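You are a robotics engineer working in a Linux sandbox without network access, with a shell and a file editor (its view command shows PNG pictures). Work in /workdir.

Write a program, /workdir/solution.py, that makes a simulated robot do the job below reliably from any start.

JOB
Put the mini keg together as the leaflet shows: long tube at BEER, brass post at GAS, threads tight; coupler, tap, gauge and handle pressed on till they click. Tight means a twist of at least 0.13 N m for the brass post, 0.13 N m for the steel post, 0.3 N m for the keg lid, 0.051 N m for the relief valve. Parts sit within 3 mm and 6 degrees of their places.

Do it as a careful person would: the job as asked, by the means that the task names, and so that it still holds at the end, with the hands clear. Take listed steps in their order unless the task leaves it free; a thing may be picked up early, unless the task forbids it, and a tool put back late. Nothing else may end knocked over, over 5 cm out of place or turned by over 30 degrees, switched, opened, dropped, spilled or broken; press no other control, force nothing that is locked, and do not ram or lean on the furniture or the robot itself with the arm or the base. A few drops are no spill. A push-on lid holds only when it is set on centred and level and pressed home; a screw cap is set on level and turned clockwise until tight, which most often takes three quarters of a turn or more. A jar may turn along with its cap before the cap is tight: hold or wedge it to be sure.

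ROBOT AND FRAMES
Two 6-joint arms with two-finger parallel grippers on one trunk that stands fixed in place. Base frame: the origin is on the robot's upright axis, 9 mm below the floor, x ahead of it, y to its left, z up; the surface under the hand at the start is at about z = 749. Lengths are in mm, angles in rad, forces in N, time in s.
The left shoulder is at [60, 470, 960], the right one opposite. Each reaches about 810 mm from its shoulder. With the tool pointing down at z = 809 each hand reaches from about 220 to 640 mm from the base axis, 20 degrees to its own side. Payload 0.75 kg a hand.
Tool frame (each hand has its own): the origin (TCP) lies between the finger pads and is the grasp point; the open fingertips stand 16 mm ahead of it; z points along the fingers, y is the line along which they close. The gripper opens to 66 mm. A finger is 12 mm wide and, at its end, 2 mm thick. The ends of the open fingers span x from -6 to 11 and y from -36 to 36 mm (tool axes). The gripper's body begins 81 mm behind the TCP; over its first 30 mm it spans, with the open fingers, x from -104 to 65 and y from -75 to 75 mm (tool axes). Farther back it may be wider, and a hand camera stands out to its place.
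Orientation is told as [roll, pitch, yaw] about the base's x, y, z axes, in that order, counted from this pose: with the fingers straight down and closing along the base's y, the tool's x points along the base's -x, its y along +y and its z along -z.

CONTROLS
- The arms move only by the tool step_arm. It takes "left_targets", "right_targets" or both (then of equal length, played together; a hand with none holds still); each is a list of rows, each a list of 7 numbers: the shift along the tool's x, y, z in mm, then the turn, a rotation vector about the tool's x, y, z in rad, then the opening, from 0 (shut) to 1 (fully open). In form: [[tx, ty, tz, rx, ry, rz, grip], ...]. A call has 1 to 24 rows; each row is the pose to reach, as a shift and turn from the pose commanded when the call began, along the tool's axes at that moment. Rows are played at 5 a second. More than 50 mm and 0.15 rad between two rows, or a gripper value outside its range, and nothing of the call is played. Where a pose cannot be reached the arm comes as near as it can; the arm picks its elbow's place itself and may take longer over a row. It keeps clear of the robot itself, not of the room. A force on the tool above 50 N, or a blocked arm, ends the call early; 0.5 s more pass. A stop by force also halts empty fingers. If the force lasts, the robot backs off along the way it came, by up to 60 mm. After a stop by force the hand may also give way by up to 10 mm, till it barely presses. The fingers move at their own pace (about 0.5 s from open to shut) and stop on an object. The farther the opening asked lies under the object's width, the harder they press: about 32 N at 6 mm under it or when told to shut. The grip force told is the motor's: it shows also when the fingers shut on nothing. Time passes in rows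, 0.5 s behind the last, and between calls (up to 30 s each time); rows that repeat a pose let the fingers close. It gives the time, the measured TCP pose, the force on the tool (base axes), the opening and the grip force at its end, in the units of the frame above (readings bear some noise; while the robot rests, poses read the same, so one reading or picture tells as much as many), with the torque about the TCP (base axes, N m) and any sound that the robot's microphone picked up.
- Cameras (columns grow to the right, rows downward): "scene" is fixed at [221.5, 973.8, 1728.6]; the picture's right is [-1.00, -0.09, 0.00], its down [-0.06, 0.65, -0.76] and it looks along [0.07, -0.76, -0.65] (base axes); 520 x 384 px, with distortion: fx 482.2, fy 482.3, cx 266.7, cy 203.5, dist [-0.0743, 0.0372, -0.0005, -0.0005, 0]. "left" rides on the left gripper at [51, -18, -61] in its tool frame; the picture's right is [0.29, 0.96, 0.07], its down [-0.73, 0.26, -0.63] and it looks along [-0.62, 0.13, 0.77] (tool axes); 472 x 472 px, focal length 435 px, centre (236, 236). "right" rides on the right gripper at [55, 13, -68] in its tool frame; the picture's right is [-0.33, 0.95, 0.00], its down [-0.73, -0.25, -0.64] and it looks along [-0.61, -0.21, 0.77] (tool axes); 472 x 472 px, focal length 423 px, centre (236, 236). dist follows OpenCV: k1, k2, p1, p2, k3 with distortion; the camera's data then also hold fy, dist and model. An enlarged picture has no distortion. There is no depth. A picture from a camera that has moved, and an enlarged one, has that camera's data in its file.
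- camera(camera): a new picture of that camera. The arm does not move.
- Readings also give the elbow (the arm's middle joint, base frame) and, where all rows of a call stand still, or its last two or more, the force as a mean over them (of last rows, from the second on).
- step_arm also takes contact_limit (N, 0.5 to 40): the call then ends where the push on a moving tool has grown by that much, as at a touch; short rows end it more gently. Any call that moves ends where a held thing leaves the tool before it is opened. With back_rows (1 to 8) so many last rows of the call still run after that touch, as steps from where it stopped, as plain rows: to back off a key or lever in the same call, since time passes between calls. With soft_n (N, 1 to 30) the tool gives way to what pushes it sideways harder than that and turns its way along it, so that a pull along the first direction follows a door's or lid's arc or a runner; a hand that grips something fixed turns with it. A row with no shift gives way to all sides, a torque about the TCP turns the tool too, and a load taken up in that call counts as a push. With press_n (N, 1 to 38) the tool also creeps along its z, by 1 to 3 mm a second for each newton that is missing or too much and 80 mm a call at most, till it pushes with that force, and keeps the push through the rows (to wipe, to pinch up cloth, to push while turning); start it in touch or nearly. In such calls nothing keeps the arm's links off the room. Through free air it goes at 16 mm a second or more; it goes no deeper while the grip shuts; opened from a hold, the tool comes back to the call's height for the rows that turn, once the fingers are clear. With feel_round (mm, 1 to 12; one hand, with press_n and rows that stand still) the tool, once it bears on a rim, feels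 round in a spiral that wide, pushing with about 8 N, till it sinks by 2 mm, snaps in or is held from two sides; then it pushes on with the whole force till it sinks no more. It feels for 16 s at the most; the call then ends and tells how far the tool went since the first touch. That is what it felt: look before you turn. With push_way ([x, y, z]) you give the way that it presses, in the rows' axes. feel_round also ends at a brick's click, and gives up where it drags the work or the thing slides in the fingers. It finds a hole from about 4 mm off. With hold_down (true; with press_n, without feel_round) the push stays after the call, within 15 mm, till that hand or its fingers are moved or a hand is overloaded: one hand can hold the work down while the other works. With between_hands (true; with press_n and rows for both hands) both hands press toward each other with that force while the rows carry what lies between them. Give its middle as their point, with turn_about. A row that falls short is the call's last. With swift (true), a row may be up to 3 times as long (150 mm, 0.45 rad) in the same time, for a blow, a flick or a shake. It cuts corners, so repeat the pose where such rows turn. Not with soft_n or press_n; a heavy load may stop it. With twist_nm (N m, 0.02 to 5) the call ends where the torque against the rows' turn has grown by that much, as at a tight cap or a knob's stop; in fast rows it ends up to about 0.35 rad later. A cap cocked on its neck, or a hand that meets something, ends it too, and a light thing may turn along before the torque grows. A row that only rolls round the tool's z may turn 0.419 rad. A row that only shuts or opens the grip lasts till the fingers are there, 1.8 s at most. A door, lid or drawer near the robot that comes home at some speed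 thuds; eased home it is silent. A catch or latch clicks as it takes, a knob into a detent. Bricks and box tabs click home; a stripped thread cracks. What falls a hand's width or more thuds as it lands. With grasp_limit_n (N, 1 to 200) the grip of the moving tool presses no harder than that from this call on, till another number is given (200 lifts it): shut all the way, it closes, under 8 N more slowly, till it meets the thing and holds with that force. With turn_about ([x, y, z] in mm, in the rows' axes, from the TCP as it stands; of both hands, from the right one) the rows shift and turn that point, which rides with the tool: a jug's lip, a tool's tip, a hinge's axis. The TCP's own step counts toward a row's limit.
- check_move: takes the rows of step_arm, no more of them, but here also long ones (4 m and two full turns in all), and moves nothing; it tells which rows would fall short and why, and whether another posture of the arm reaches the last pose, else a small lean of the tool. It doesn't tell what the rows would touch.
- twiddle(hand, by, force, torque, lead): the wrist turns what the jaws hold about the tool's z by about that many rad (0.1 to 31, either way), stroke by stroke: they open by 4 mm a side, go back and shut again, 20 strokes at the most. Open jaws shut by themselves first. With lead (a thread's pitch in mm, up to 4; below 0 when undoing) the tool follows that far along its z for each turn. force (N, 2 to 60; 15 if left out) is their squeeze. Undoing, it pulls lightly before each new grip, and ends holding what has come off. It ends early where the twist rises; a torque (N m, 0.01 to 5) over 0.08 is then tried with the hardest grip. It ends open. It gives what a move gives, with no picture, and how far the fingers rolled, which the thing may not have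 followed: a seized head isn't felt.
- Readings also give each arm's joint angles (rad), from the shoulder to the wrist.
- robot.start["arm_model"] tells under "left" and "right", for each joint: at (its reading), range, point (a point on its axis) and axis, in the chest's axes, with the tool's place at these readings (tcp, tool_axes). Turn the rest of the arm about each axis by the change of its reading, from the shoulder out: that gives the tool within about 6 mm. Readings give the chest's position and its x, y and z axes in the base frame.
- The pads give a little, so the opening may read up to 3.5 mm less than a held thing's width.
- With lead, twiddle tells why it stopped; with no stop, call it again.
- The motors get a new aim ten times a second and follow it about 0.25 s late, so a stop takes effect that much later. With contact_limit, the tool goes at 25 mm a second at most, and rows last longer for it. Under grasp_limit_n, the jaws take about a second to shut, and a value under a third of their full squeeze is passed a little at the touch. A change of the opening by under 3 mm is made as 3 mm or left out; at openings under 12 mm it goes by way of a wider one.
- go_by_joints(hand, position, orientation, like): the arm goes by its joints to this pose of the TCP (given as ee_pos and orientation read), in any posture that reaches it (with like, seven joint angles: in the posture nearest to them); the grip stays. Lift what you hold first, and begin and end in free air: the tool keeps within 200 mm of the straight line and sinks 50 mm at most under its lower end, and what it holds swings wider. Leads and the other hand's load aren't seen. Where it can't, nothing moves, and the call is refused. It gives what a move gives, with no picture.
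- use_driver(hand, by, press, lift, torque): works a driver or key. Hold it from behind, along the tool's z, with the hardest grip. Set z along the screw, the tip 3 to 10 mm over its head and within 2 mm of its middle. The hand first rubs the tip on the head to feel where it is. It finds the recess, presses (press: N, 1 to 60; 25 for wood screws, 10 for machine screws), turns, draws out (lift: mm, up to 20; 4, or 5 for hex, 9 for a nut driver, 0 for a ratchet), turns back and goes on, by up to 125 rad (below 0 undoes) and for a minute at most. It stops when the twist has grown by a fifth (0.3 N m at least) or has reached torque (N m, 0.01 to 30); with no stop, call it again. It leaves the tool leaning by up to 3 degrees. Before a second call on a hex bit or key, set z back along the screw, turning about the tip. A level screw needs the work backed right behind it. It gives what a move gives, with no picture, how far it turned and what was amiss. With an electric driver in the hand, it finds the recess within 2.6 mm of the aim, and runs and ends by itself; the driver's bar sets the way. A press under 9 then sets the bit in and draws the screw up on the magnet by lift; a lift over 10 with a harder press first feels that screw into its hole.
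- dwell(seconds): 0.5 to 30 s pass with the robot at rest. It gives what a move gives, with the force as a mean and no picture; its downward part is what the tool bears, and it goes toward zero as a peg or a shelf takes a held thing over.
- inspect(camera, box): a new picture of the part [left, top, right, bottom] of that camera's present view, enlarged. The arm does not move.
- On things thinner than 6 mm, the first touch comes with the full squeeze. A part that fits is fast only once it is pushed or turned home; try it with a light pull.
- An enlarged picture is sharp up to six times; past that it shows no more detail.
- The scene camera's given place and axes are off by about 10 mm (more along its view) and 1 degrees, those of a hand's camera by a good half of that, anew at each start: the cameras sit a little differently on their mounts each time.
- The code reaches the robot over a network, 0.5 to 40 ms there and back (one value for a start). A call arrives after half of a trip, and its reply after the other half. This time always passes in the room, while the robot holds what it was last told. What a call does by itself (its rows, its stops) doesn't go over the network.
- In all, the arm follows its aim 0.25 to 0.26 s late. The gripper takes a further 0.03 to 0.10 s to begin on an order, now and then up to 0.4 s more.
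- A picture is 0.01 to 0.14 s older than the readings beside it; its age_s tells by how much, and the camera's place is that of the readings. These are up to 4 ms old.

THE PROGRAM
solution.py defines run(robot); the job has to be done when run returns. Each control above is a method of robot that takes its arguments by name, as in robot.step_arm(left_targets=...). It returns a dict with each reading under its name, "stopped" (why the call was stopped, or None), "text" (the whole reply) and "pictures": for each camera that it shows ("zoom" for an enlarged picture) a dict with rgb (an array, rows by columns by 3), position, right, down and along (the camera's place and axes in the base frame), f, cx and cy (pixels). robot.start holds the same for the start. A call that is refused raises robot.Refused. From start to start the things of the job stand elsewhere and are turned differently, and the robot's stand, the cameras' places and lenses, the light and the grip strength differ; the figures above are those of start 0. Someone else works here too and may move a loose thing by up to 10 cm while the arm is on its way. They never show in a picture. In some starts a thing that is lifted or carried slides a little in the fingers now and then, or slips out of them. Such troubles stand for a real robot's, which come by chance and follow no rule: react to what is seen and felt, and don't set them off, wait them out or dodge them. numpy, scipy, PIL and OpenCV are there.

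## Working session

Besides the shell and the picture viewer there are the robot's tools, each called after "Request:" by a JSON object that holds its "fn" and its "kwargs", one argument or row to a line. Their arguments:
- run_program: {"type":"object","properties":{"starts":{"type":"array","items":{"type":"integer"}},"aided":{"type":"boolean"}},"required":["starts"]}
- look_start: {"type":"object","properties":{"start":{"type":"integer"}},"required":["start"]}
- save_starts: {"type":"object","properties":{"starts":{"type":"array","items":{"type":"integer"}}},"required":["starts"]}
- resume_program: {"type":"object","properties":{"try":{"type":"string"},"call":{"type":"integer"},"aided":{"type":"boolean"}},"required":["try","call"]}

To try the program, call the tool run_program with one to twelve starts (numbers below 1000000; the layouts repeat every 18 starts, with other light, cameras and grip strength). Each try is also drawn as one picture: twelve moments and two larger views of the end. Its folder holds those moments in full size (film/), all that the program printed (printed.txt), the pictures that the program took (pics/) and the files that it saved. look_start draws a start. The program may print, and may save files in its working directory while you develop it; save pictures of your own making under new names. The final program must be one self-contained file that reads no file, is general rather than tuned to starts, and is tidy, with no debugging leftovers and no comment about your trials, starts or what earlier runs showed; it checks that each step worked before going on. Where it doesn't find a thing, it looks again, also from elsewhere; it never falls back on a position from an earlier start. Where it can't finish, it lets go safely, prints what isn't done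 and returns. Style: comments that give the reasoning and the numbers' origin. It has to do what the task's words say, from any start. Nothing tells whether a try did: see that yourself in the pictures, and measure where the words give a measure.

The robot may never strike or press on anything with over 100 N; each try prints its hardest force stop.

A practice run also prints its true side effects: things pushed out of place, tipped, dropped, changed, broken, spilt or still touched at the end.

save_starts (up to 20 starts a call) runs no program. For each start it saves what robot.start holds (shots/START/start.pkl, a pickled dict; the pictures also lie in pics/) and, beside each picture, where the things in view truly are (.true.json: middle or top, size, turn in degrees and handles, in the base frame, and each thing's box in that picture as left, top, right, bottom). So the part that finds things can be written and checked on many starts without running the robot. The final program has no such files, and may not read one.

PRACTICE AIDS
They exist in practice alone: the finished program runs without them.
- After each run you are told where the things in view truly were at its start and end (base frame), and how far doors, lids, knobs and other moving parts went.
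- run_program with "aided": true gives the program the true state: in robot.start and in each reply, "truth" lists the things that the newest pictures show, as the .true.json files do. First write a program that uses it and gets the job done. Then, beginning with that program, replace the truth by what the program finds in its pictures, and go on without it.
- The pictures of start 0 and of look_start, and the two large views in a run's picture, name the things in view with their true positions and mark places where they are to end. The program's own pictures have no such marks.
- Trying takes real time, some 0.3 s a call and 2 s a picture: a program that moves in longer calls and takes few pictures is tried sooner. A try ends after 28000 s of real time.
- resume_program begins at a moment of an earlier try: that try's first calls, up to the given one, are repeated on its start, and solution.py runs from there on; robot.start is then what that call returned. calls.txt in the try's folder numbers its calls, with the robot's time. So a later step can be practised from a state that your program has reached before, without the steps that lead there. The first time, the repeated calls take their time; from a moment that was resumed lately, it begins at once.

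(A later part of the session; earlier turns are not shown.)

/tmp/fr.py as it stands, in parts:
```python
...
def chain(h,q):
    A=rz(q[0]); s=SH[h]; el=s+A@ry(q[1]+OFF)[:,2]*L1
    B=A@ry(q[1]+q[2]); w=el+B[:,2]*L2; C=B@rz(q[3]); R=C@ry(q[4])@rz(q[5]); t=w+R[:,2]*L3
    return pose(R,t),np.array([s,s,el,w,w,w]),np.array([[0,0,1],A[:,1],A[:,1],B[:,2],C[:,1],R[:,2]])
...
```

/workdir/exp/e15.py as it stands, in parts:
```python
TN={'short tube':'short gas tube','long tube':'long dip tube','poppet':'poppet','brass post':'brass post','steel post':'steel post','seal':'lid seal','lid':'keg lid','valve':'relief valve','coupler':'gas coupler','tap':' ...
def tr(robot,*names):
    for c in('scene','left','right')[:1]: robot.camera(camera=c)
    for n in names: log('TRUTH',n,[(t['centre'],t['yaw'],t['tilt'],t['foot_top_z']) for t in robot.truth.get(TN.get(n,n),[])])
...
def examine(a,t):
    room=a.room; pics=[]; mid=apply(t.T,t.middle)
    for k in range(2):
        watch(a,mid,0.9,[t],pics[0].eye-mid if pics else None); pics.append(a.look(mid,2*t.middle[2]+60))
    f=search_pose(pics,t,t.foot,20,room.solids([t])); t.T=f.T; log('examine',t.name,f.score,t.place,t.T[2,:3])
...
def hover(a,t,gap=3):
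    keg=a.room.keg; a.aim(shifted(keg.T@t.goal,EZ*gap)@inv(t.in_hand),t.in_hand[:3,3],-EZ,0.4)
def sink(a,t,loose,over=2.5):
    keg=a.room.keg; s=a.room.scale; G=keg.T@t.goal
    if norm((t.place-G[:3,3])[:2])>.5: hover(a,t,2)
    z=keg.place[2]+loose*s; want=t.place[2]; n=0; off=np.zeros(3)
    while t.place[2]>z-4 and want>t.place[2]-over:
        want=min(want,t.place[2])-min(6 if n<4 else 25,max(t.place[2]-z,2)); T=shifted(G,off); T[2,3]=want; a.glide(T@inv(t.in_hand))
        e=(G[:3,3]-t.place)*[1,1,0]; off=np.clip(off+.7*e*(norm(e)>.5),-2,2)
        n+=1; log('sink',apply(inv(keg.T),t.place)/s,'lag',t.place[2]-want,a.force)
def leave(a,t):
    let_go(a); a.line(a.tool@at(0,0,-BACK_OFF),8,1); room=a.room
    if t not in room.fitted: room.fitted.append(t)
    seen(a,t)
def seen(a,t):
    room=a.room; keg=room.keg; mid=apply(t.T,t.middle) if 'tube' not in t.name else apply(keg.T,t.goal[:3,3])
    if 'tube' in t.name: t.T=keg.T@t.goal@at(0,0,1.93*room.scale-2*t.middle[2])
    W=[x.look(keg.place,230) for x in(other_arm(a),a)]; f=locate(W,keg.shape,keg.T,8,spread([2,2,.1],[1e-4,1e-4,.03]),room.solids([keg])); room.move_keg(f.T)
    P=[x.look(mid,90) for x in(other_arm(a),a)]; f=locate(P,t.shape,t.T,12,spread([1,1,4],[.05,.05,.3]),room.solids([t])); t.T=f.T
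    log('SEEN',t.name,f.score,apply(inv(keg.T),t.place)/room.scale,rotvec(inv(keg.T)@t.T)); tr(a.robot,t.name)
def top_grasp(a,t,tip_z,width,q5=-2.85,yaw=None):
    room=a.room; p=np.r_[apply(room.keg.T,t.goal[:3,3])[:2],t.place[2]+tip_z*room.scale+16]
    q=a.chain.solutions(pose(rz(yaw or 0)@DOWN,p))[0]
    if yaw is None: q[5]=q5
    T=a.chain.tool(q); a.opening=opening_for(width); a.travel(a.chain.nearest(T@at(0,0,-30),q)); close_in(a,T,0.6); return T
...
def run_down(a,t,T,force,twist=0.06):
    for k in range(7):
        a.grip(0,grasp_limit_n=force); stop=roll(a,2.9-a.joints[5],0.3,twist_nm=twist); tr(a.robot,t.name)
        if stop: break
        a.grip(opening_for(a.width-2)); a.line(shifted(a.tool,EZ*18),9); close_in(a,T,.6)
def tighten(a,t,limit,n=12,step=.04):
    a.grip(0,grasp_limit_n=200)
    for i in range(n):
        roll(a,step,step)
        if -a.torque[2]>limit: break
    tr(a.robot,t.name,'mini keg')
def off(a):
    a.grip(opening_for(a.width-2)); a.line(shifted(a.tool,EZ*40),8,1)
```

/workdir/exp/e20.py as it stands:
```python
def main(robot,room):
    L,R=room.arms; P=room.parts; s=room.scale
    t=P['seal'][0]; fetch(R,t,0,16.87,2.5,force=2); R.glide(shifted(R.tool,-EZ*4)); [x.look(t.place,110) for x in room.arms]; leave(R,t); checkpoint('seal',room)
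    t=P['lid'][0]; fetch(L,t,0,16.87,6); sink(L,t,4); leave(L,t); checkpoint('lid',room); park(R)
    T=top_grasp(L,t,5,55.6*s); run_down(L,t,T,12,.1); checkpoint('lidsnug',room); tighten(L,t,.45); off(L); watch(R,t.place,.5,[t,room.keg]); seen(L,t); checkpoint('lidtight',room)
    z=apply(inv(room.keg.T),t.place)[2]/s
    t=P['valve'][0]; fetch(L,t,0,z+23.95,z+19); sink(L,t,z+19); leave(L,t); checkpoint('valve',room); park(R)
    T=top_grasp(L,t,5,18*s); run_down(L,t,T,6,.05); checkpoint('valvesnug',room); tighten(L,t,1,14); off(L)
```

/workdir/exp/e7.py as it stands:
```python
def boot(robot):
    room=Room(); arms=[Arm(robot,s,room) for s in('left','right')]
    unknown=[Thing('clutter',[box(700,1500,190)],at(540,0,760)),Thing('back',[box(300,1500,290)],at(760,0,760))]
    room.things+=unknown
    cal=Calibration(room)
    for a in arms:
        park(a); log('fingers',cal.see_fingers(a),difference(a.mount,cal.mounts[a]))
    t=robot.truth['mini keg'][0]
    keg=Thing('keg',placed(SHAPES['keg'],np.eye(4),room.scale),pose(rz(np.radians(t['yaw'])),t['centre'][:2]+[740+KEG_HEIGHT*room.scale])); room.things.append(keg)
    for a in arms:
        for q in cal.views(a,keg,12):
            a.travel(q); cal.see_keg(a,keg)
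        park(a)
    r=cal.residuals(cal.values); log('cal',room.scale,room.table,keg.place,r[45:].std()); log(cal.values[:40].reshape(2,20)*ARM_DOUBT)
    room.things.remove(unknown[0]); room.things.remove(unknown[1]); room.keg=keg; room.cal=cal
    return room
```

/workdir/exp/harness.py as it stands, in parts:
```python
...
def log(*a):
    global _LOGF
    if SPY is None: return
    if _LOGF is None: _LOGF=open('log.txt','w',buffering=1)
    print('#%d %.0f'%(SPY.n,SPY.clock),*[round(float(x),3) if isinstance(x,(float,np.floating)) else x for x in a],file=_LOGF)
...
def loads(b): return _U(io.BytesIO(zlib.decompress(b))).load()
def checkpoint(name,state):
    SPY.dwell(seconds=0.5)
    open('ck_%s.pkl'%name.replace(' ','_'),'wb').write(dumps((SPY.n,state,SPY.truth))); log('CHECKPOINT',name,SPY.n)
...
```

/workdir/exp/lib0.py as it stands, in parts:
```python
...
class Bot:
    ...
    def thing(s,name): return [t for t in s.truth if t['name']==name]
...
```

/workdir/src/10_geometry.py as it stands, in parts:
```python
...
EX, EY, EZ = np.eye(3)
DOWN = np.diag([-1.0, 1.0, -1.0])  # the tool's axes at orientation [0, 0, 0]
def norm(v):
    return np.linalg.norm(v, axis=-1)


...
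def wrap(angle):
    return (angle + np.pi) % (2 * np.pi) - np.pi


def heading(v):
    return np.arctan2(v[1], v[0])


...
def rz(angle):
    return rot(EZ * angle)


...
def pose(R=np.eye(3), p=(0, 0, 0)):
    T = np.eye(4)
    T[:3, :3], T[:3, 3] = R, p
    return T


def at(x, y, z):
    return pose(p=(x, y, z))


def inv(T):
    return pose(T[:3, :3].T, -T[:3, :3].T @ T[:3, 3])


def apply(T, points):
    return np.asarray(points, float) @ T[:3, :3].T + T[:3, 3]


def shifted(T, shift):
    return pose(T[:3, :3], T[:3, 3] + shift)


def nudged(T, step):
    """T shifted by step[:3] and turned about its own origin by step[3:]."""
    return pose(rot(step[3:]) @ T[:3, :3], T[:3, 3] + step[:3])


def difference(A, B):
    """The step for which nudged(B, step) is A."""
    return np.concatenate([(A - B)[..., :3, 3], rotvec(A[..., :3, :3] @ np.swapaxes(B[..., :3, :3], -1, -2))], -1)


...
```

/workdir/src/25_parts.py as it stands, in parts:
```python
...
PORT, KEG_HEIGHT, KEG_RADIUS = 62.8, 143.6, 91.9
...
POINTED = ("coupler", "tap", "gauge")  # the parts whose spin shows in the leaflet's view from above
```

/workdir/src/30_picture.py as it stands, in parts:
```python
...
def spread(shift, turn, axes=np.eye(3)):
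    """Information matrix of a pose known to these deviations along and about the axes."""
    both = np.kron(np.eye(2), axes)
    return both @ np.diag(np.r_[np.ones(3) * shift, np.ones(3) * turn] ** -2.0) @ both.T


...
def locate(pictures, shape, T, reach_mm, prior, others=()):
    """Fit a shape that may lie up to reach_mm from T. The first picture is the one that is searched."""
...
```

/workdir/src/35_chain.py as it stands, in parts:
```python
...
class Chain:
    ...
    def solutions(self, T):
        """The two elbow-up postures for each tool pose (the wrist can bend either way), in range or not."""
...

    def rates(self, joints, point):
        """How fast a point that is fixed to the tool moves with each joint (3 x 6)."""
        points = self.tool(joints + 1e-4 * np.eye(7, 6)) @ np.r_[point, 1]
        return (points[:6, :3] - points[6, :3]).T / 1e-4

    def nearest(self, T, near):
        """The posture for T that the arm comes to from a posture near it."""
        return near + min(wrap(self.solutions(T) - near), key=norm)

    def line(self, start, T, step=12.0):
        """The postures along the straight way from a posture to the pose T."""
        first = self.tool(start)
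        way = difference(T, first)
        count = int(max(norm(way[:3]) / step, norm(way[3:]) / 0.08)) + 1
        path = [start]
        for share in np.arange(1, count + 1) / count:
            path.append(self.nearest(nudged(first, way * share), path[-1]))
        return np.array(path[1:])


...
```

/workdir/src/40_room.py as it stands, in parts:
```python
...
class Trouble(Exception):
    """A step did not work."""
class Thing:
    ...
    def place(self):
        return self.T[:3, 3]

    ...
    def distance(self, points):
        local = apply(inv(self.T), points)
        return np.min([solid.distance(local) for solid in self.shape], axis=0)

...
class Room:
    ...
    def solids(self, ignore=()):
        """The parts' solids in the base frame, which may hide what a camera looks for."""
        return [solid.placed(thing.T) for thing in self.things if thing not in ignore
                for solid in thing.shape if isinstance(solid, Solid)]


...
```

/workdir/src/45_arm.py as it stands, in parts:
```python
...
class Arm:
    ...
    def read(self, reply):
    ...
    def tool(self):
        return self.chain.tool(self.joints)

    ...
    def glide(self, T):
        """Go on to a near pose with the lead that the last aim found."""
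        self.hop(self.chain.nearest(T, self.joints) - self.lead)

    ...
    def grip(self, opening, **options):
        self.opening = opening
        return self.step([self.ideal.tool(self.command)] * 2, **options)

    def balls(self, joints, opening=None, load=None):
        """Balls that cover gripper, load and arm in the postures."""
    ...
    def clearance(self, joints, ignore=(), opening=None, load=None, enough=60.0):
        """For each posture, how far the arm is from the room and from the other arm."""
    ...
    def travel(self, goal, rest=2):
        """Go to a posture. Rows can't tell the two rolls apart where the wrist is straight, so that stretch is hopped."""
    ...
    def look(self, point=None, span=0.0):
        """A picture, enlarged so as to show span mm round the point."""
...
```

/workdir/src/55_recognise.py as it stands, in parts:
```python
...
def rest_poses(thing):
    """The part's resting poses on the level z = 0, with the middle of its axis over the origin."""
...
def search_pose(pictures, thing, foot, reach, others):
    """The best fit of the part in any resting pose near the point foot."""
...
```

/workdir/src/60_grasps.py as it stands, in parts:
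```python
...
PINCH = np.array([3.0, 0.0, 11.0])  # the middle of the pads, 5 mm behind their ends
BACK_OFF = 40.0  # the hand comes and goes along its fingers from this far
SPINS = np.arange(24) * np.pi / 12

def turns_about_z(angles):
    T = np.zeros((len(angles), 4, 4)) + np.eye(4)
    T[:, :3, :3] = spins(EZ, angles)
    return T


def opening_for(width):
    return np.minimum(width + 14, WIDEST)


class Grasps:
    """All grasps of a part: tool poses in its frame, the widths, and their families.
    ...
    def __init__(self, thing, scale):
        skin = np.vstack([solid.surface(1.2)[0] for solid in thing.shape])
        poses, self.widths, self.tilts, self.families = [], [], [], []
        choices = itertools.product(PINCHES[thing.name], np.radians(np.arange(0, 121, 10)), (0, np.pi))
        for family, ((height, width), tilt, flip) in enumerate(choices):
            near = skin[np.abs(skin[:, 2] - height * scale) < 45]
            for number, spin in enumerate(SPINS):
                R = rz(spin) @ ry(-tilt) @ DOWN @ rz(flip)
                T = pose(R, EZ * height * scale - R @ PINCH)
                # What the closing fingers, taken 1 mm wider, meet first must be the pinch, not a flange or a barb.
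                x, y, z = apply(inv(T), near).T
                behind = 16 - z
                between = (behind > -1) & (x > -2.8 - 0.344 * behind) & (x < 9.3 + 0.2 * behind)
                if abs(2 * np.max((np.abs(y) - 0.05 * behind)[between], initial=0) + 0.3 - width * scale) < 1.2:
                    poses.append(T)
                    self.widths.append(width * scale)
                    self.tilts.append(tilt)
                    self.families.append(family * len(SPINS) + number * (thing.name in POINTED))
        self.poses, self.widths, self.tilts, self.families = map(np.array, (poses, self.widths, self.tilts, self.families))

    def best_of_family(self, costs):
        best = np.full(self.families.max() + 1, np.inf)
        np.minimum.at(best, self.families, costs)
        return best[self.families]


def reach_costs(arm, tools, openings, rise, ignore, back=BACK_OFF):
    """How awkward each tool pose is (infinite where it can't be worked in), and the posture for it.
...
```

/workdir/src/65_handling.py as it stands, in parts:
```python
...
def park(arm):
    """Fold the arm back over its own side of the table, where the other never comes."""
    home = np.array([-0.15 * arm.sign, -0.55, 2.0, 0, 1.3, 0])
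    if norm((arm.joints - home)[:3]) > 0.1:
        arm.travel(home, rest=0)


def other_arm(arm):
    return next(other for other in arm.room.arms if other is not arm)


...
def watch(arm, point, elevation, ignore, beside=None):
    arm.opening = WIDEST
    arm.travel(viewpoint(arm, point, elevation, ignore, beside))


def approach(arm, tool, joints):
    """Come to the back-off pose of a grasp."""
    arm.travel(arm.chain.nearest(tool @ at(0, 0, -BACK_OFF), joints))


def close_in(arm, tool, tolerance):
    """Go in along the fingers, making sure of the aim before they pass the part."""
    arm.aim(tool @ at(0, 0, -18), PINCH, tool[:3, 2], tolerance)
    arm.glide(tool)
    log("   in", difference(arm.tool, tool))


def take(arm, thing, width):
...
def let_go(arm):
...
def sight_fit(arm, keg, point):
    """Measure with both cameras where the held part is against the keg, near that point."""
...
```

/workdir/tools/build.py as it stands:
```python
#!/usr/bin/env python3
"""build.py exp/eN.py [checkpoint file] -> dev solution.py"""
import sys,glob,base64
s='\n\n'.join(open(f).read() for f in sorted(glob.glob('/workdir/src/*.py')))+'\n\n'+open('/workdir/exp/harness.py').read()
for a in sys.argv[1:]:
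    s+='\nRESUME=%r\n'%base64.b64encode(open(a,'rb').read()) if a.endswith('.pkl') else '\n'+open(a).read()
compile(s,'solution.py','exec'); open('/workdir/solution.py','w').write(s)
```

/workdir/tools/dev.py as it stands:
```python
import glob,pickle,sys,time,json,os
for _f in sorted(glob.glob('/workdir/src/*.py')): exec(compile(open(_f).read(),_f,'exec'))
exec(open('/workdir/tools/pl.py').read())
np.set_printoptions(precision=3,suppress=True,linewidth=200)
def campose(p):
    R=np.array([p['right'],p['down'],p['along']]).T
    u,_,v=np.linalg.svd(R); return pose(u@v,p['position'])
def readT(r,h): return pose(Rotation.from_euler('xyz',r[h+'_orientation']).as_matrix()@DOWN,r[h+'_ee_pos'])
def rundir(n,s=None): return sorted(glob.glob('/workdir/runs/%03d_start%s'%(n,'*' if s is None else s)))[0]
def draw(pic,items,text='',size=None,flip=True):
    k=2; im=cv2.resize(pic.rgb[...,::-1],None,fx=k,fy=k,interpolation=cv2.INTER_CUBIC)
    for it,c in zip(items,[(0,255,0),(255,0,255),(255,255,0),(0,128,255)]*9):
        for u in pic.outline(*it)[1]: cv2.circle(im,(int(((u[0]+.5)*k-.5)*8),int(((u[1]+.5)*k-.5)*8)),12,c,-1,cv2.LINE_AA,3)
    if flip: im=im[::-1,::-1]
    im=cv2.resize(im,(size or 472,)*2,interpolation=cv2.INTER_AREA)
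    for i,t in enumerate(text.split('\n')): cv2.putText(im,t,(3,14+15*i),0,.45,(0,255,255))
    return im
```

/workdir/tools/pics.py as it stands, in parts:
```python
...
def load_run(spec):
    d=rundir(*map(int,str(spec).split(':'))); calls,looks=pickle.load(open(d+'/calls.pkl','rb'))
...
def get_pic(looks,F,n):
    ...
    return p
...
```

```bash
cd /workdir && cut -c1-150 runs/028_start7/log.txt | grep -v 'relook\|  keg\| aim'; python3 tools/pics.py 28 6 260 415-470
```

```text
#420 605 examine seal 0.574 [ 489.164 -168.626  753.945] [0.004 0.008 1.   ]
#420 605 plan seal 103 42 2.618 tilt 0.175 62.252 [0.539 0.8   1.339 0.186 0.977 1.736] [1.059 0.725 0.97  0.076 1.336 2.437]
#425 612    in [-0.468  0.163  0.611 -0.003  0.002  0.   ]
#426 613 take seal 57.8 62.252 0.2
#433 623   part 0.349 359.845 [-0.872  0.029 -0.151 -0.022 -0.006 -0.002] in keg [ 1.893  2.966 33.618]
#445 630   part 0.357 365.26 [-0.24   0.17  -0.405 -0.002 -0.009 -0.001] in keg [-0.131 -0.169 19.233]
#456 637 SEEN seal 0.416 [0.609 0.852 9.7  ] [ 0.008 -0.038 -2.607]
#457 637 TRUTH seal [([321.0, 40.0, 909.0], -75.0, 16, [898.0, 920.0])]
#458 639 CHECKPOINT seal 458
#463 653 examine lid 0.376 [314.663 411.033 734.714] [-0.021  0.01   1.   ]
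#463 653 plan lid 188 90 2.356 tilt 0.349 62.364 [-0.178  0.474  2.144 -0.088  0.885 -0.105] [-0.899  0.437  1.465 -0.339  1.095 -1.884]
#470 662    in [-0.12  -0.146  0.275 -0.003  0.001  0.004]
#471 663 take lid 60.9 62.364 32.6
#478 673   part 0.625 400.747 [0.347 0.927 1.534 0.021 0.012 0.   ] in keg [-0.95  -3.188 33.338]
#486 677   part 0.674 406.381 [-0.391  0.099 -1.193 -0.001  0.003  0.001] in keg [ 0.076 -0.297 18.632]
#487 679 sink [-0.126 -0.119 12.849] lag -0.487 [ 0.8 -1.   0.5]
#488 680 sink [ 0.051 -0.192  8.586] lag 1.219 [0.1 1.6 7.4]
#489 680 sink [-0.071 -0.009  8.53 ] lag 6.299 [-0.9  5.1 16.2]
#497 686 SEEN lid 0.466 [-0.482 -0.269 10.071] [ 0.008 -0.004 -1.57 ]
#498 686 TRUTH lid [([321.0, 40.0, 920.0], -39.0, 0, [907.0, 933.0])]
#499 688 CHECKPOINT lid 499
#508 701    in [-0.401  0.157  0.04  -0.    -0.003 -0.002]
#510 707 roll 5.752 got 5.745 lag 0.007 moved [-0.3 -0.  -1.7] F [-1.8  1.2 -0.2] Tz 0.08 60.9
#511 707 TRUTH lid [([321.0, 40.0, 918.0], -8.0, 0, [905.0, 931.0])]
#524 731    in [ 1.583  1.064 -2.351  0.004 -0.     0.162]
#526 738 roll 5.916 got 5.909 lag 18.857 moved [ 0.3  0.1 -1.9] F [-1.8 -1.4 -1. ] Tz 0.07 60.5
#527 738 TRUTH lid [([321.0, 40.0, 916.0], 13.0, 0, [903.0, 929.0])]
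20
```

View /tmp/m.png

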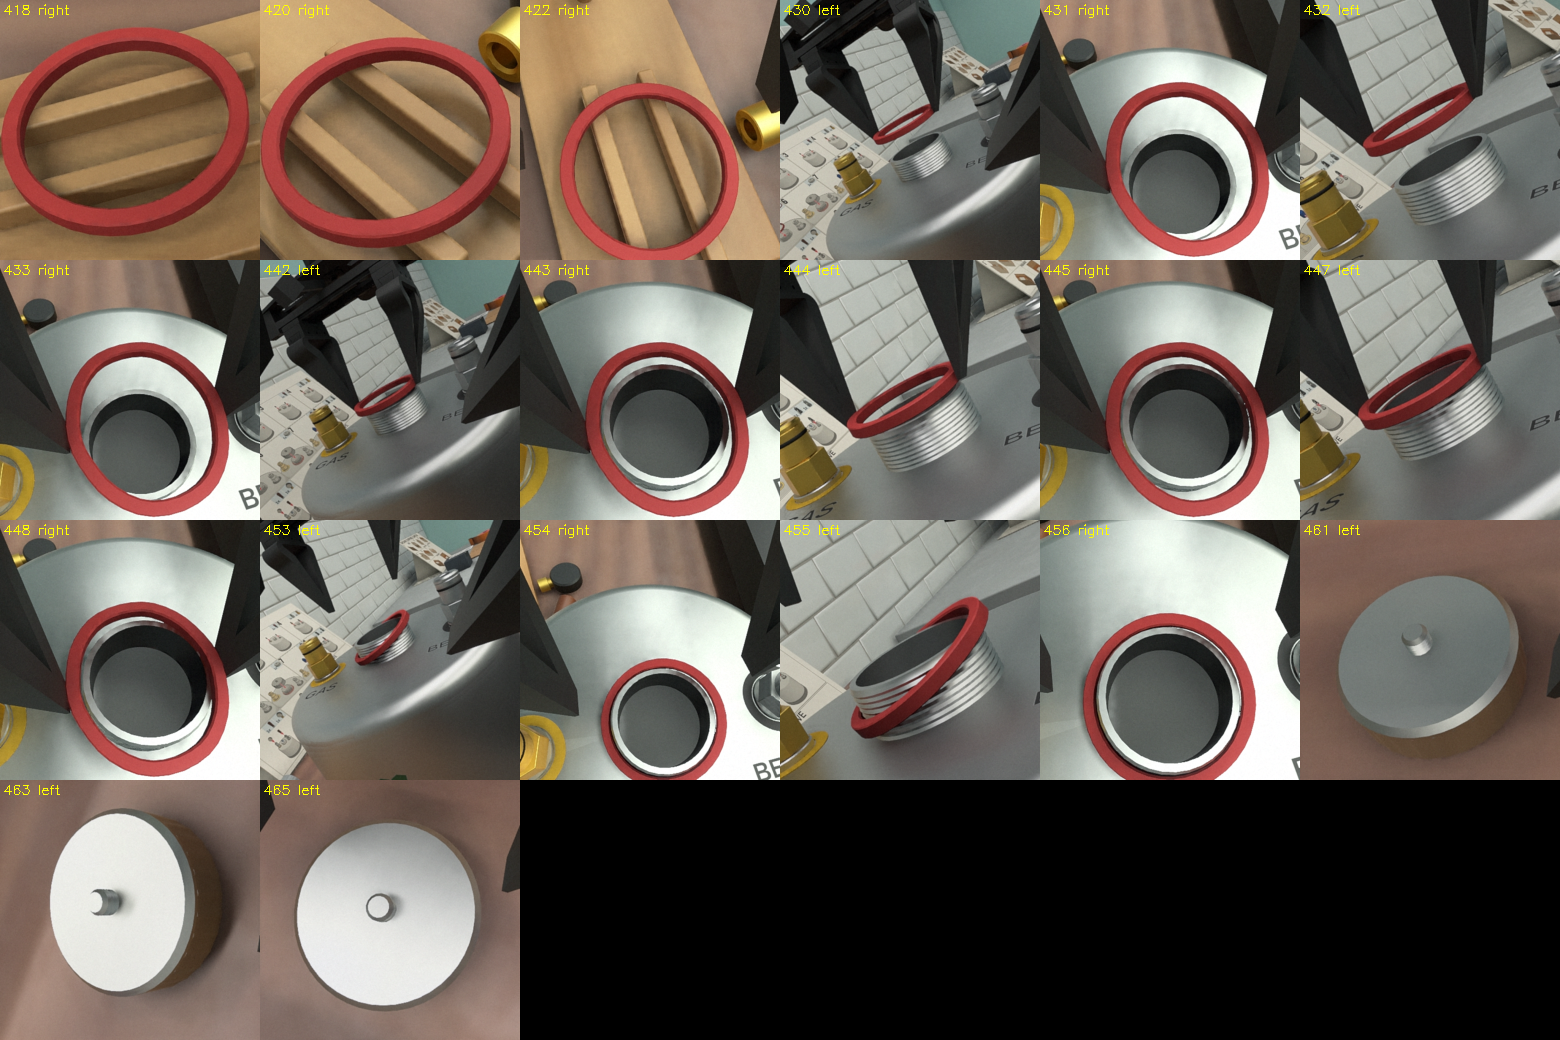

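```bash
cd /workdir
python3 - <<'E'
s=open('src/35_chain.py').read()
a=s.index('    def rates('); b=s.index('    def line(')
s=s[:a]+'''    def nearest(self, T, near):
        """The posture for T with the wrist bent the same way as in another."""
        return self.solutions(T)[int(near[4] < 0)]

'''+s[b:]
open('src/35_chain.py','w').write(s)
s=open('exp/e20.py').read().split('\n')
s=s[:2]+["    t=P['lid'][0]; park(R)"]+s[4:]
open('exp/e21.py','w').write('\n'.join(s))
E
python3 tools/build.py exp/e7.py exp/e15.py exp/e21.py runs/028_start7/ck_lid.pkl
```

```text
(no output)
```

Request:
{"fn": "resume_program", "kwargs": {
  "try": "028_start7",
  "call": 499,
  "aided": true
}}

```text
start 7: the program crashed; ended at 782 s after 65 calls; force stops 0; side effects: none; picture: runs/029_start7/film.png
truly, at the start (base frame, mm): mini keg middle [319.0, 37.0, 825.0], turned -175.0 degrees; short gas tube middle [326.0, 323.0, 760.0], turned 88.0 degrees; poppet middle [557.0, 260.0, 775.0], turned 30.0 degrees; long dip tube middle [535.0, 376.0, 819.0], turned -54.0 degrees; poppet middle [568.0, 203.0, 775.0], turned -33.0 degrees; lid seal middle [486.0, -172.0, 757.0], turned -75.0 degrees; brass post middle [372.0, 235.0, 753.0], turned -105.0 degrees; gas coupler middle [567.0, 59.0, 749.0], turned 172.0 degrees; steel post middle [432.0, 257.0, 747.0], turned -74.0 degrees; beer tap middle [317.0, -358.0, 746.0], turned 79.0 degrees; keg lid middle [316.0, 408.0, 748.0], turned -104.0 degrees; relief valve middle [324.0, 239.0, 745.0], turned -104.0 degrees; pressure gauge middle [415.0, -196.0, 745.0], turned -71.0 degrees; tap handle middle [413.0, -127.0, 746.0], turned 151.0 degrees; tube rack middle [552.0, 287.0, 751.0], turned -79.0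 degrees; drying board middle [505.0, -244.0, 746.0], turned -75.0 degrees
truly, at the end (base frame, mm): mini keg middle [321.0, 41.0, 825.0], turned -177.0 degrees; poppet middle [251.0, 37.0, 918.0], turned -100.0 degrees; brass post middle [391.0, 45.0, 916.0], turned -8.0 degrees; gas coupler middle [567.0, 59.0, 749.0], turned 172.0 degrees; steel post middle [250.0, 37.0, 916.0], turned -143.0 degrees; beer tap middle [317.0, -358.0, 746.0], turned 79.0 degrees; keg lid middle [321.0, 41.0, 914.0], turned 51.0 degrees; relief valve middle [324.0, 239.0, 745.0], turned -104.0 degrees; pressure gauge middle [415.0, -196.0, 745.0], turned -71.0 degrees; tap handle middle [413.0, -127.0, 746.0], turned 151.0 degrees; drying board middle [505.0, -244.0, 746.0], turned -75.0 degrees; tube rack middle [549.0, 286.0, 751.0], turned -80.0 degrees
calls 564 clock 782.2 cpu 2 wall 177
Traceback (most recent call last):
  File "solution.py", line 1335, in run
    try: main(SPY,state)
         ~~~~^^^^^^^^^^^
  File "solution.py", line 1439, in main
    t=P['valve'][0]; fetch(L,t,0,z+23.95,z+19); sink(L,t,z+19); leave(L,t); checkpoint('valve',room); park(R)
                     ~~~~~^^^^^^^^^^^^^^^^^^^^
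  File "solution.py", line 1384, in fetch
    assert np.isfinite(c)
           ~~~~~~~~~~~^^^
AssertionError
```

```bash
cd /workdir && cut -c1-150 runs/029_start7/log.txt | grep -v 'relook\|  keg\| aim'
```

```text
#508 701    in [ 0.197  0.156  0.245  0.    -0.001  0.001]
#510 707 roll 5.752 got 5.749 lag 0.006 moved [-0.   0.1 -2.1] F [-0.6 -0.6  0.7] Tz 0.04 60.5
#511 707 TRUTH lid [([321.0, 40.0, 918.0], -9.0, 0, [905.0, 931.0])]
#520 720    in [ 0.194  0.559  0.441  0.003 -0.003  0.001]
#522 726 roll 5.756 got 5.747 lag 0.011 moved [-0.3 -0.3 -2.2] F [-2.9  0.9  0.3] Tz 0.07 61.5
#523 726 TRUTH lid [([321.0, 40.0, 916.0], 22.0, 0, [903.0, 929.0])]
#530 737    in [ 0.202 -0.243  0.144 -0.002 -0.002 -0.001]
#532 743   >> step_arm stopped in row 21 (left hand): the torque grew by the amount asked; the commanded pose is now the measured one {'stopped in row
#532 743 roll 5.755 got 5.492 lag 0.0 moved [ 0.6  0.1 -1.9] F [ 0.5 -0.4  6.3] Tz -0.23 60.9
#533 743 TRUTH lid [([321.0, 40.0, 914.0], 72.0, 0, [901.0, 927.0])]
#534 744 CHECKPOINT lidsnug 534
#536 746 roll 0.04 got 0.004 lag 0.042 moved [-0. -0.  0.] F [-0.2 -1.2  4.6] Tz 0.22 60.5
#537 747 roll 0.04 got 0.034 lag 0.048 moved [-0.   0.1 -0. ] F [-2.5  2.1 -2.8] Tz 0.23 60.5
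#538 748 roll 0.04 got 0.041 lag 0.047 moved [-0.1 -0.   0. ] F [-3.   1.  -4.4] Tz 0.29 60.5
#539 750 roll 0.04 got 0.04 lag 0.047 moved [-0.1  0.1 -0. ] F [-3.6  1.7 -6.7] Tz 0.35 60.5
#540 751 roll 0.04 got 0.036 lag 0.051 moved [-0.2  0.2  0. ] F [-3.5  4.7 -7. ] Tz 0.36 60.5
#541 752 roll 0.04 got 0.041 lag 0.05 moved [ 0.1 -0.1  0. ] F [ 1.  -2.3  1.7] Tz 0.41 60.5
#542 753 roll 0.04 got 0.033 lag 0.056 moved [-0.2  0.2  0. ] F [-0.5  1.6  0. ] Tz 0.41 60.5
#543 754 roll 0.04 got 0.044 lag 0.052 moved [ 0.1  0.  -0.1] F [-0.1 -2.3  1.9] Tz 0.37 60.5
#544 755 roll 0.04 got 0.039 lag 0.053 moved [ 0.  0. -0.] F [-1.  -1.6  5.5] Tz 0.4 60.5
#545 756 roll 0.04 got 0.021 lag 0.072 moved [ 0. -0. -0.] F [-1.7  1.5  3.5] Tz 0.61 60.5
#546 758 roll 0.04 got 0.046 lag 0.066 moved [-0.1  0.4  0. ] F [ 0.3 -1.2 -1.5] Tz 0.58 60.5
#547 759 roll 0.04 got -0.0 lag 0.107 moved [ 0.  -0.1  0. ] F [0.2 0.5 0.5] Tz 0.74 60.5
#548 759 TRUTH lid [([321.0, 41.0, 914.0], 51.0, 0, [901.0, 927.0])]
#548 759 TRUTH mini keg [([321.0, 41.0, 825.0], -177.0, 0, [735.0, 914.0])]
#555 765 SEEN lid 0.477 [ 0.535 -0.568  4.362] [ 0.02  -0.006 -1.569]
#556 765 TRUTH lid [([321.0, 41.0, 914.0], 51.0, 0, [901.0, 927.0])]
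#557 767 CHECKPOINT lidtight 557
#564 782 examine valve 0.58 [327.681 254.221 744.966] [-1.    -0.001  0.009]
#564 782 plan valve 6 234 inf tilt 0.0 20.246 [-1.122  1.297  1.206  0.815  2.032  0.467] [-1.036  0.532  1.185  0.01   1.42   2.342]
```

```bash
cd /workdir && cat > tools/ck.py <<'E'
exec(open('/workdir/tools/pics.py').read()); exec(open('/workdir/exp/harness.py').read())
def ck(path): return loads(open('/workdir/runs/'+path,'rb').read())[1]
E
cat > /tmp/a.py <<'E'
exec(open('/workdir/tools/ck.py').read())
room=ck('029_start7/ck_lidtight.pkl'); d,C,looks,F=load_run(29); t=room.parts['valve'][0]; a=room.arms[0]
ns=sorted(F)[-2:]; f=search_pose([get_pic(looks,F,n) for n in ns],t,t.foot,20,[]); t.T=f.T; print(t.T)
G=Grasps(t,room.scale); pc,pq=reach_costs(a,t.T@G.poses,opening_for(G.widths),50,[t]); T=t.T@G.poses
for i in np.argsort(T[:,2,2])[:14]: print(T[i,:3,2],G.tilts[i],pc[i],pq[i],[(x.name,round(float((x.distance(a.balls(pq[i],34)[0][:,:3])-a.balls(pq[i],34)[0][:,3]).min()))) for x in room.things if x.name in('keg','stand')])
E
python3 /tmp/a.py
```

```text
[[ -0.003   0.971  -0.24  327.681]
 [ -0.008  -0.24   -0.971 254.221]
 [ -1.     -0.001   0.009 744.966]
 [  0.      0.      0.      1.   ]]
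[-0.003 -0.008 -1.   ] 1.5707963267948966 1.1782764159888208 [-0.71   0.444  2.111 -0.005  0.578 -1.994] [('stand', 66), ('keg', 30)]
[-0.003 -0.008 -1.   ] 1.5707963267948966 inf [-0.726  0.449  2.101 -0.004  0.584  1.132] [('stand', 64), ('keg', -15)]
[ 0.039  0.16  -0.986] 1.3962634015954636 inf [-0.814  0.494  2.026  0.223  0.718  0.864] [('stand', 60), ('keg', -34)]
[ 0.039  0.16  -0.986] 1.3962634015954636 inf [-0.801  0.485  2.039  0.226  0.712 -2.267] [('stand', 61), ('keg', 13)]
[-0.044 -0.177 -0.983] 1.7453292519943295 1.3286105979884226 [-0.612  0.428  2.169 -0.351  0.502 -1.595] [('stand', 70), ('keg', 46)]
[-0.044 -0.177 -0.983] 1.7453292519943295 inf [-0.628  0.429  2.161 -0.345  0.506  1.525] [('stand', 69), ('keg', 7)]
[ 0.249 -0.07  -0.966] 1.5707963267948966 inf [-0.808  0.385  2.286  0.511  0.27   0.566] [('stand', 39), ('keg', 1)]
[ 0.249 -0.07  -0.966] 1.5707963267948966 inf [-0.791  0.379  2.298  0.513  0.261 -2.563] [('stand', 41), ('keg', 37)]
[-0.254  0.054 -0.966] 1.5707963267948966 inf [-0.663  0.567  1.892 -0.131  0.92   1.282] [('stand', 93), ('keg', -24)]
[-0.254  0.054 -0.966] 1.5707963267948966 inf [-0.65   0.562  1.902 -0.127  0.916 -1.848] [('stand', 95), ('keg', 27)]
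[ 0.286  0.099 -0.953] 1.3962634015954636 inf [-0.903  0.433  2.203  0.666  0.485  0.337] [('stand', 36), ('keg', -18)]
[ 0.286  0.099 -0.953] 1.3962634015954636 inf [-0.888  0.423  2.217 -2.467 -0.483  0.341] [('stand', 37), ('keg', 22)]
[-0.208  0.222 -0.953] 1.3962634015954636 inf [-0.745  0.607  1.824  0.039  1.014  1.105] [('stand', 88), ('keg', -43)]
[-0.208  0.222 -0.953] 1.3962634015954636 inf [-0.732  0.599  1.836  0.043  1.01  -2.026] [('stand', 89), ('keg', 9)]
```

```bash
cd /workdir
cat >> src/60_grasps.py <<'E'


def free_spots(room, thing, count):
    """Places on the table with room round them, spread over where the arms work best."""
    spots = np.array(list(itertools.product(np.arange(270, 570, 30), np.arange(-540, 541, 30), [room.table])))
    balls = np.c_[spots + 5 * EZ, np.zeros(len(spots))][:, None]
    gaps = room.clearance(balls, [thing, "table"], 110.0)
    spots, gaps = spots[gaps > 55], gaps[gaps > 55]
    merits, chosen = gaps - 0.1 * np.abs(spots[:, 1]), []
    while len(chosen) < count and np.isfinite(merits).any():
        chosen.append(spots[merits.argmax()])
        merits[norm(spots - chosen[-1]) < 130] = -np.inf
    return chosen


def stopovers(room, thing):
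    """Poses in which a part can be put down to be taken anew, each with its extra cost."""
    upright = thing.T[2, 2] > 0.9
    yaws = turns_about_z(SPINS[::2])
    standing = yaws if thing.name in POINTED else yaws[:1]
    lying = min(rest_poses(thing), key=lambda rest: norm((rest - thing.T)[2, :3] * [thing.name in POINTED, thing.name in POINTED, 1]))
    found = []
    for spot in free_spots(room, thing, 5):
        if not upright:
            found += [(at(*spot) @ yaw @ lying, 1.0) for yaw in yaws]
        if thing.name not in TOPPLY:
            found += [(at(*spot) @ yaw, 0.5) for yaw in standing]
    if thing.name not in TOPPLY + ("seal", "lid", "short tube"):
        # Beside the neck a level hand has room, as its body hangs over the keg's edge.
        found += [(room.keg.T @ at(0, side * 60 * room.scale, 0) @ yaw, 1.0) for side in (1, -1) for yaw in standing
                  if side * yaw[1, 1] < 0.6 or thing.name != "tap"]
    return found


class Move:
    """One arm's way with a part: the grasp, the pose to bring it to, and the postures at both ends."""

    def __init__(self, room, thing, goals, rise, shunned=()):
        """Plan the first move of the cheapest way to one of the goals, which are poses with extra costs."""
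        grasps = Grasps(thing, room.scale)

        def reach(T, height):
            both = [reach_costs(arm, T @ grasps.poses, opening_for(grasps.widths), height, [thing]) for arm in room.arms]
            costs, postures = map(np.array, zip(*both))
            return costs + grasps.costs, postures, np.array([grasps.best_of_family(row + grasps.costs) for row in costs])

        here, there, _ = reach(thing.T, LIFT)
        for arm, family in shunned:
            here[room.arms.index(arm), grasps.families == family] += 3
        ends = [reach(T, rise) for T, _ in goals]
        onward = [cost for _, cost in goals]
        if min(cost + (here + end[2]).min() for end, cost in zip(ends, onward)) > 6:
            stops = stopovers(room, thing)
            ends += [reach(T, LIFT) for T, _ in stops]
            onward += [np.inf] * len(stops)
            for _ in range(2):  # up to two stopovers
                best = np.min([cost + end[2] for end, cost in zip(ends, onward)], axis=0)
                onward[len(goals):] = [cost + (end[2] + best).min() for end, (_, cost) in zip(ends[len(goals):], stops)]
            places = goals + stops
        else:
            places = goals
        totals = np.array([cost + here + end[2] for end, cost in zip(ends, onward)])
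        end, side, first = np.unravel_index(totals.argmin(), totals.shape)
        self.cost = totals.min()
        if not np.isfinite(self.cost):
            raise Trouble(f"no grasp brings the {thing.name} to its place")
        last = np.where(grasps.families == grasps.families[first], ends[end][0][side], np.inf).argmin()
        self.arm, self.final, self.family = room.arms[side], end < len(goals), grasps.families[first]
        self.grasp, self.width = grasps.poses[first], grasps.widths[first]
        self.target = places[end][0] @ grasps.poses[last] @ inv(self.grasp)
        self.postures = there[side, first], ends[end][1][side, last]
        log("plan", thing.name, self.arm.side, self.cost, self.final, "tilt", grasps.tilts[first], self.width, self.target[:3, 3])
E
python3 - <<'E'
s=open('/workdir/src/60_grasps.py').read()
s=s.replace("SPINS = np","LIFT = 45.0  # clears the rack, which is up to 33 mm high\nSPINS = np")
s=s.replace('''(poses, self.widths, self.tilts, self.families))
''','''(poses, self.widths, self.tilts, self.families))
        self.costs = self.tilts * (3.0 if thing.name in ("seal", "lid") else 0.05)  # flat parts are taken from straight above
''')
open('/workdir/src/60_grasps.py','w').write(s)
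s=open('/workdir/src/25_parts.py').read()
s+='TOPPLY = ("long tube", "poppet")  # these do not stand by themselves\n'
open('/workdir/src/25_parts.py','w').write(s)
E
cat > exp/e22.py <<'E'
def bring(room,t,x,entry,loose,yaws=[0]):
    keg=room.keg; s=room.scale
    while True:
        a=min(room.arms,key=lambda a:norm(a.shoulder-t.place)); park(other_arm(a)); examine(a,t)
        m=Move(room,t,[(keg.T@pose(rz(y),[x*s,0,loose*s]),abs(wrap(y))*.3) for y in yaws],(entry-loose)*s+18); a=m.arm; park(other_arm(a))
        a.opening=opening_for(m.width); approach(a,t.T@m.grasp,m.postures[0])
        f=locate([a.look(apply(t.T@m.grasp,PINCH),90)],t.shape,t.T,5,spread([1,1,.4],[.01,.01,.03]),room.solids([t])); log('relook',f.score,difference(f.T,t.T)); t.T=f.T
        close_in(a,t.T@m.grasp,0.8); take(a,t,m.width); a.line(shifted(a.tool,EZ*LIFT),8)
        t.goal=inv(keg.T)@m.target; z=t.goal[2,3]/s
        if m.final: t.goal[2,3]=entry*s
        a.travel(a.chain.nearest(keg.T@at(0,0,18)@t.goal@inv(t.in_hand),m.postures[1])); mouth=apply(keg.T,t.goal[:3,3])
        if z>-5:
            watch(other_arm(a),mouth+5*EZ,0.4,[t,keg],(a.tool@a.mount)[:3,3]-mouth); sight_fit(a,keg,mouth+25*EZ)
        hover(a,t)
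        if m.final:
            sight_fit(a,keg,mouth+18*EZ); sink(a,t,z); leave(a,t); return a
        sink(a,t,z); let_go(a); a.line(a.tool@at(0,0,-BACK_OFF),8,1); t.foot=np.r_[apply(t.T,t.middle)[:2],room.table if z<-5 else keg.place[2]]
def nearest_arm(room,t): return min(room.arms,key=lambda a:norm(a.shoulder-t.place))
def press(room,t,tip,width):
    a=nearest_arm(room,t); park(other_arm(a)); keg=room.keg; s=room.scale
    y=heading(t.T[:3,0])+(0 if t.name=='gauge' else np.pi/2); turn=0 if t.name=='handle' else wrap(heading(keg.T[:3,0])-heading(t.T[:3,0]))
    y=min((y,y+np.pi),key=lambda y:abs(a.chain.solutions(pose(rz(y+turn/2)@DOWN,t.place))[0][5]))
    T=top_grasp(a,t,tip,width*s,yaw=y); watch(other_arm(a),t.place+5*EZ,0.3,[t,keg],(a.tool@a.mount)[:3,3]-t.place); a.grip(0,grasp_limit_n=200); log('turn',turn,a.width)
    T=nudged(T,np.r_[0,0,0,0,0,turn]); a.glide(T); tr(a.robot,t.name); checkpoint('pre'+t.name,room)
    for d in np.arange(2,32,2):
        a.glide(shifted(T,-EZ*d)); log('press',d,difference(a.tool,T),a.force,a.reply.get('heard'))
        if a.force[2]>36: break
    other_arm(a).look(t.place,100); a.glide(shifted(T,EZ*(a.tool-T)[2,3])); off(a); seen(a,t); checkpoint('on'+t.name,room)
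def main(robot,room):
    L,R=room.arms; P=room.parts; s=room.scale; z=4.4
    t=P['valve'][0]; bring(room,t,0,z+23.95,z+19); checkpoint('valve',room); park(R)
    T=top_grasp(L,t,5,18*s); run_down(L,t,T,6,.05); checkpoint('valvesnug',room); tighten(L,t,1,14); off(L)
    for n,x,entry,loose,tip,w in(('coupler',-PORT,33.95,18,16,26.45),('tap',PORT,33.95,18,16,26.45),('gauge',-PORT,0,0,28,17.14),('handle',PORT,0,0,45,23)):
        t=P[n][0]
        if not entry: entry=apply(inv(room.keg.T),P['tap'][0].place)[2]/s+53.64; loose=entry-8
        bring(room,t,x,entry,loose,SPINS if n in POINTED else [0]); checkpoint(n,room); press(room,t,tip,w)
E
python3 tools/build.py exp/e7.py exp/e15.py exp/e22.py runs/029_start7/ck_lidtight.pkl
```

```text
(no output)
```

Request:
{"fn": "resume_program", "kwargs": {
  "try": "029_start7",
  "call": 557,
  "aided": true
}}

```text
start 7: the program crashed; ended at 1225 s after 333 calls; force stops 0; side effects: none; picture: runs/030_start7/film.png
truly, at the start (base frame, mm): mini keg middle [319.0, 37.0, 825.0], turned -175.0 degrees; short gas tube middle [326.0, 323.0, 760.0], turned 88.0 degrees; poppet middle [557.0, 260.0, 775.0], turned 30.0 degrees; long dip tube middle [535.0, 376.0, 819.0], turned -54.0 degrees; poppet middle [568.0, 203.0, 775.0], turned -33.0 degrees; lid seal middle [486.0, -172.0, 757.0], turned -75.0 degrees; brass post middle [372.0, 235.0, 753.0], turned -105.0 degrees; gas coupler middle [567.0, 59.0, 749.0], turned 172.0 degrees; steel post middle [432.0, 257.0, 747.0], turned -74.0 degrees; beer tap middle [317.0, -358.0, 746.0], turned 79.0 degrees; keg lid middle [316.0, 408.0, 748.0], turned -104.0 degrees; relief valve middle [324.0, 239.0, 745.0], turned -104.0 degrees; pressure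 gauge middle [415.0, -196.0, 745.0], turned -71.0 degrees; tap handle middle [413.0, -127.0, 746.0], turned 151.0 degrees; tube rack middle [552.0, 287.0, 751.0], turned -79.0 degrees; drying board middle [505.0, -244.0, 746.0], turned -75.0 degrees
truly, at the end (base frame, mm): mini keg middle [321.0, 41.0, 825.0], turned -177.0 degrees; brass post middle [391.0, 45.0, 916.0], turned -8.0 degrees; gas coupler middle [392.0, 52.0, 945.0], turned 179.0 degrees; steel post middle [251.0, 37.0, 916.0], turned -143.0 degrees; beer tap middle [249.0, 55.0, 944.0], turned -177.0 degrees; keg lid middle [321.0, 41.0, 914.0], turned 51.0 degrees; relief valve middle [321.0, 41.0, 934.0], turned -135.0 degrees; pressure gauge middle [338.0, -235.0, 745.0], turned -69.0 degrees; tap handle middle [413.0, -127.0, 746.0], turned 151.0 degrees; drying board middle [505.0, -244.0, 746.0], turned -75.0 degrees; mini keg leaflet middle [714.0, -179.0, 859.0], turned -89.0 degrees; tube rack middle [549.0, 286.0, 751.0], turned -80.0 degrees
calls 890 clock 1224.7 cpu 43 wall 701
Traceback (most recent call last):
  File "solution.py", line 1410, in run
    try: main(SPY,state)
         ~~~~^^^^^^^^^^^
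  File "solution.py", line 1544, in main
    bring(room,t,x,entry,loose,SPINS if n in POINTED else [0]); checkpoint(n,room); press(room,t,tip,w)
    ~~~~~^^^^^^^^^^^^^^^^^^^^^^^^^^^^^^^^^^^^^^^^^^^^^^^^^^^^^
  File "solution.py", line 1516, in bring
    close_in(a,t.T@m.grasp,0.8); take(a,t,m.width); a.line(shifted(a.tool,EZ*LIFT),8)
                                 ~~~~^^^^^^^^^^^^^
  File "solution.py", line 1320, in take
    raise Trouble(f"the fingers missed the {thing.name}")
<run_path>.Trouble: the fingers missed the gauge
```

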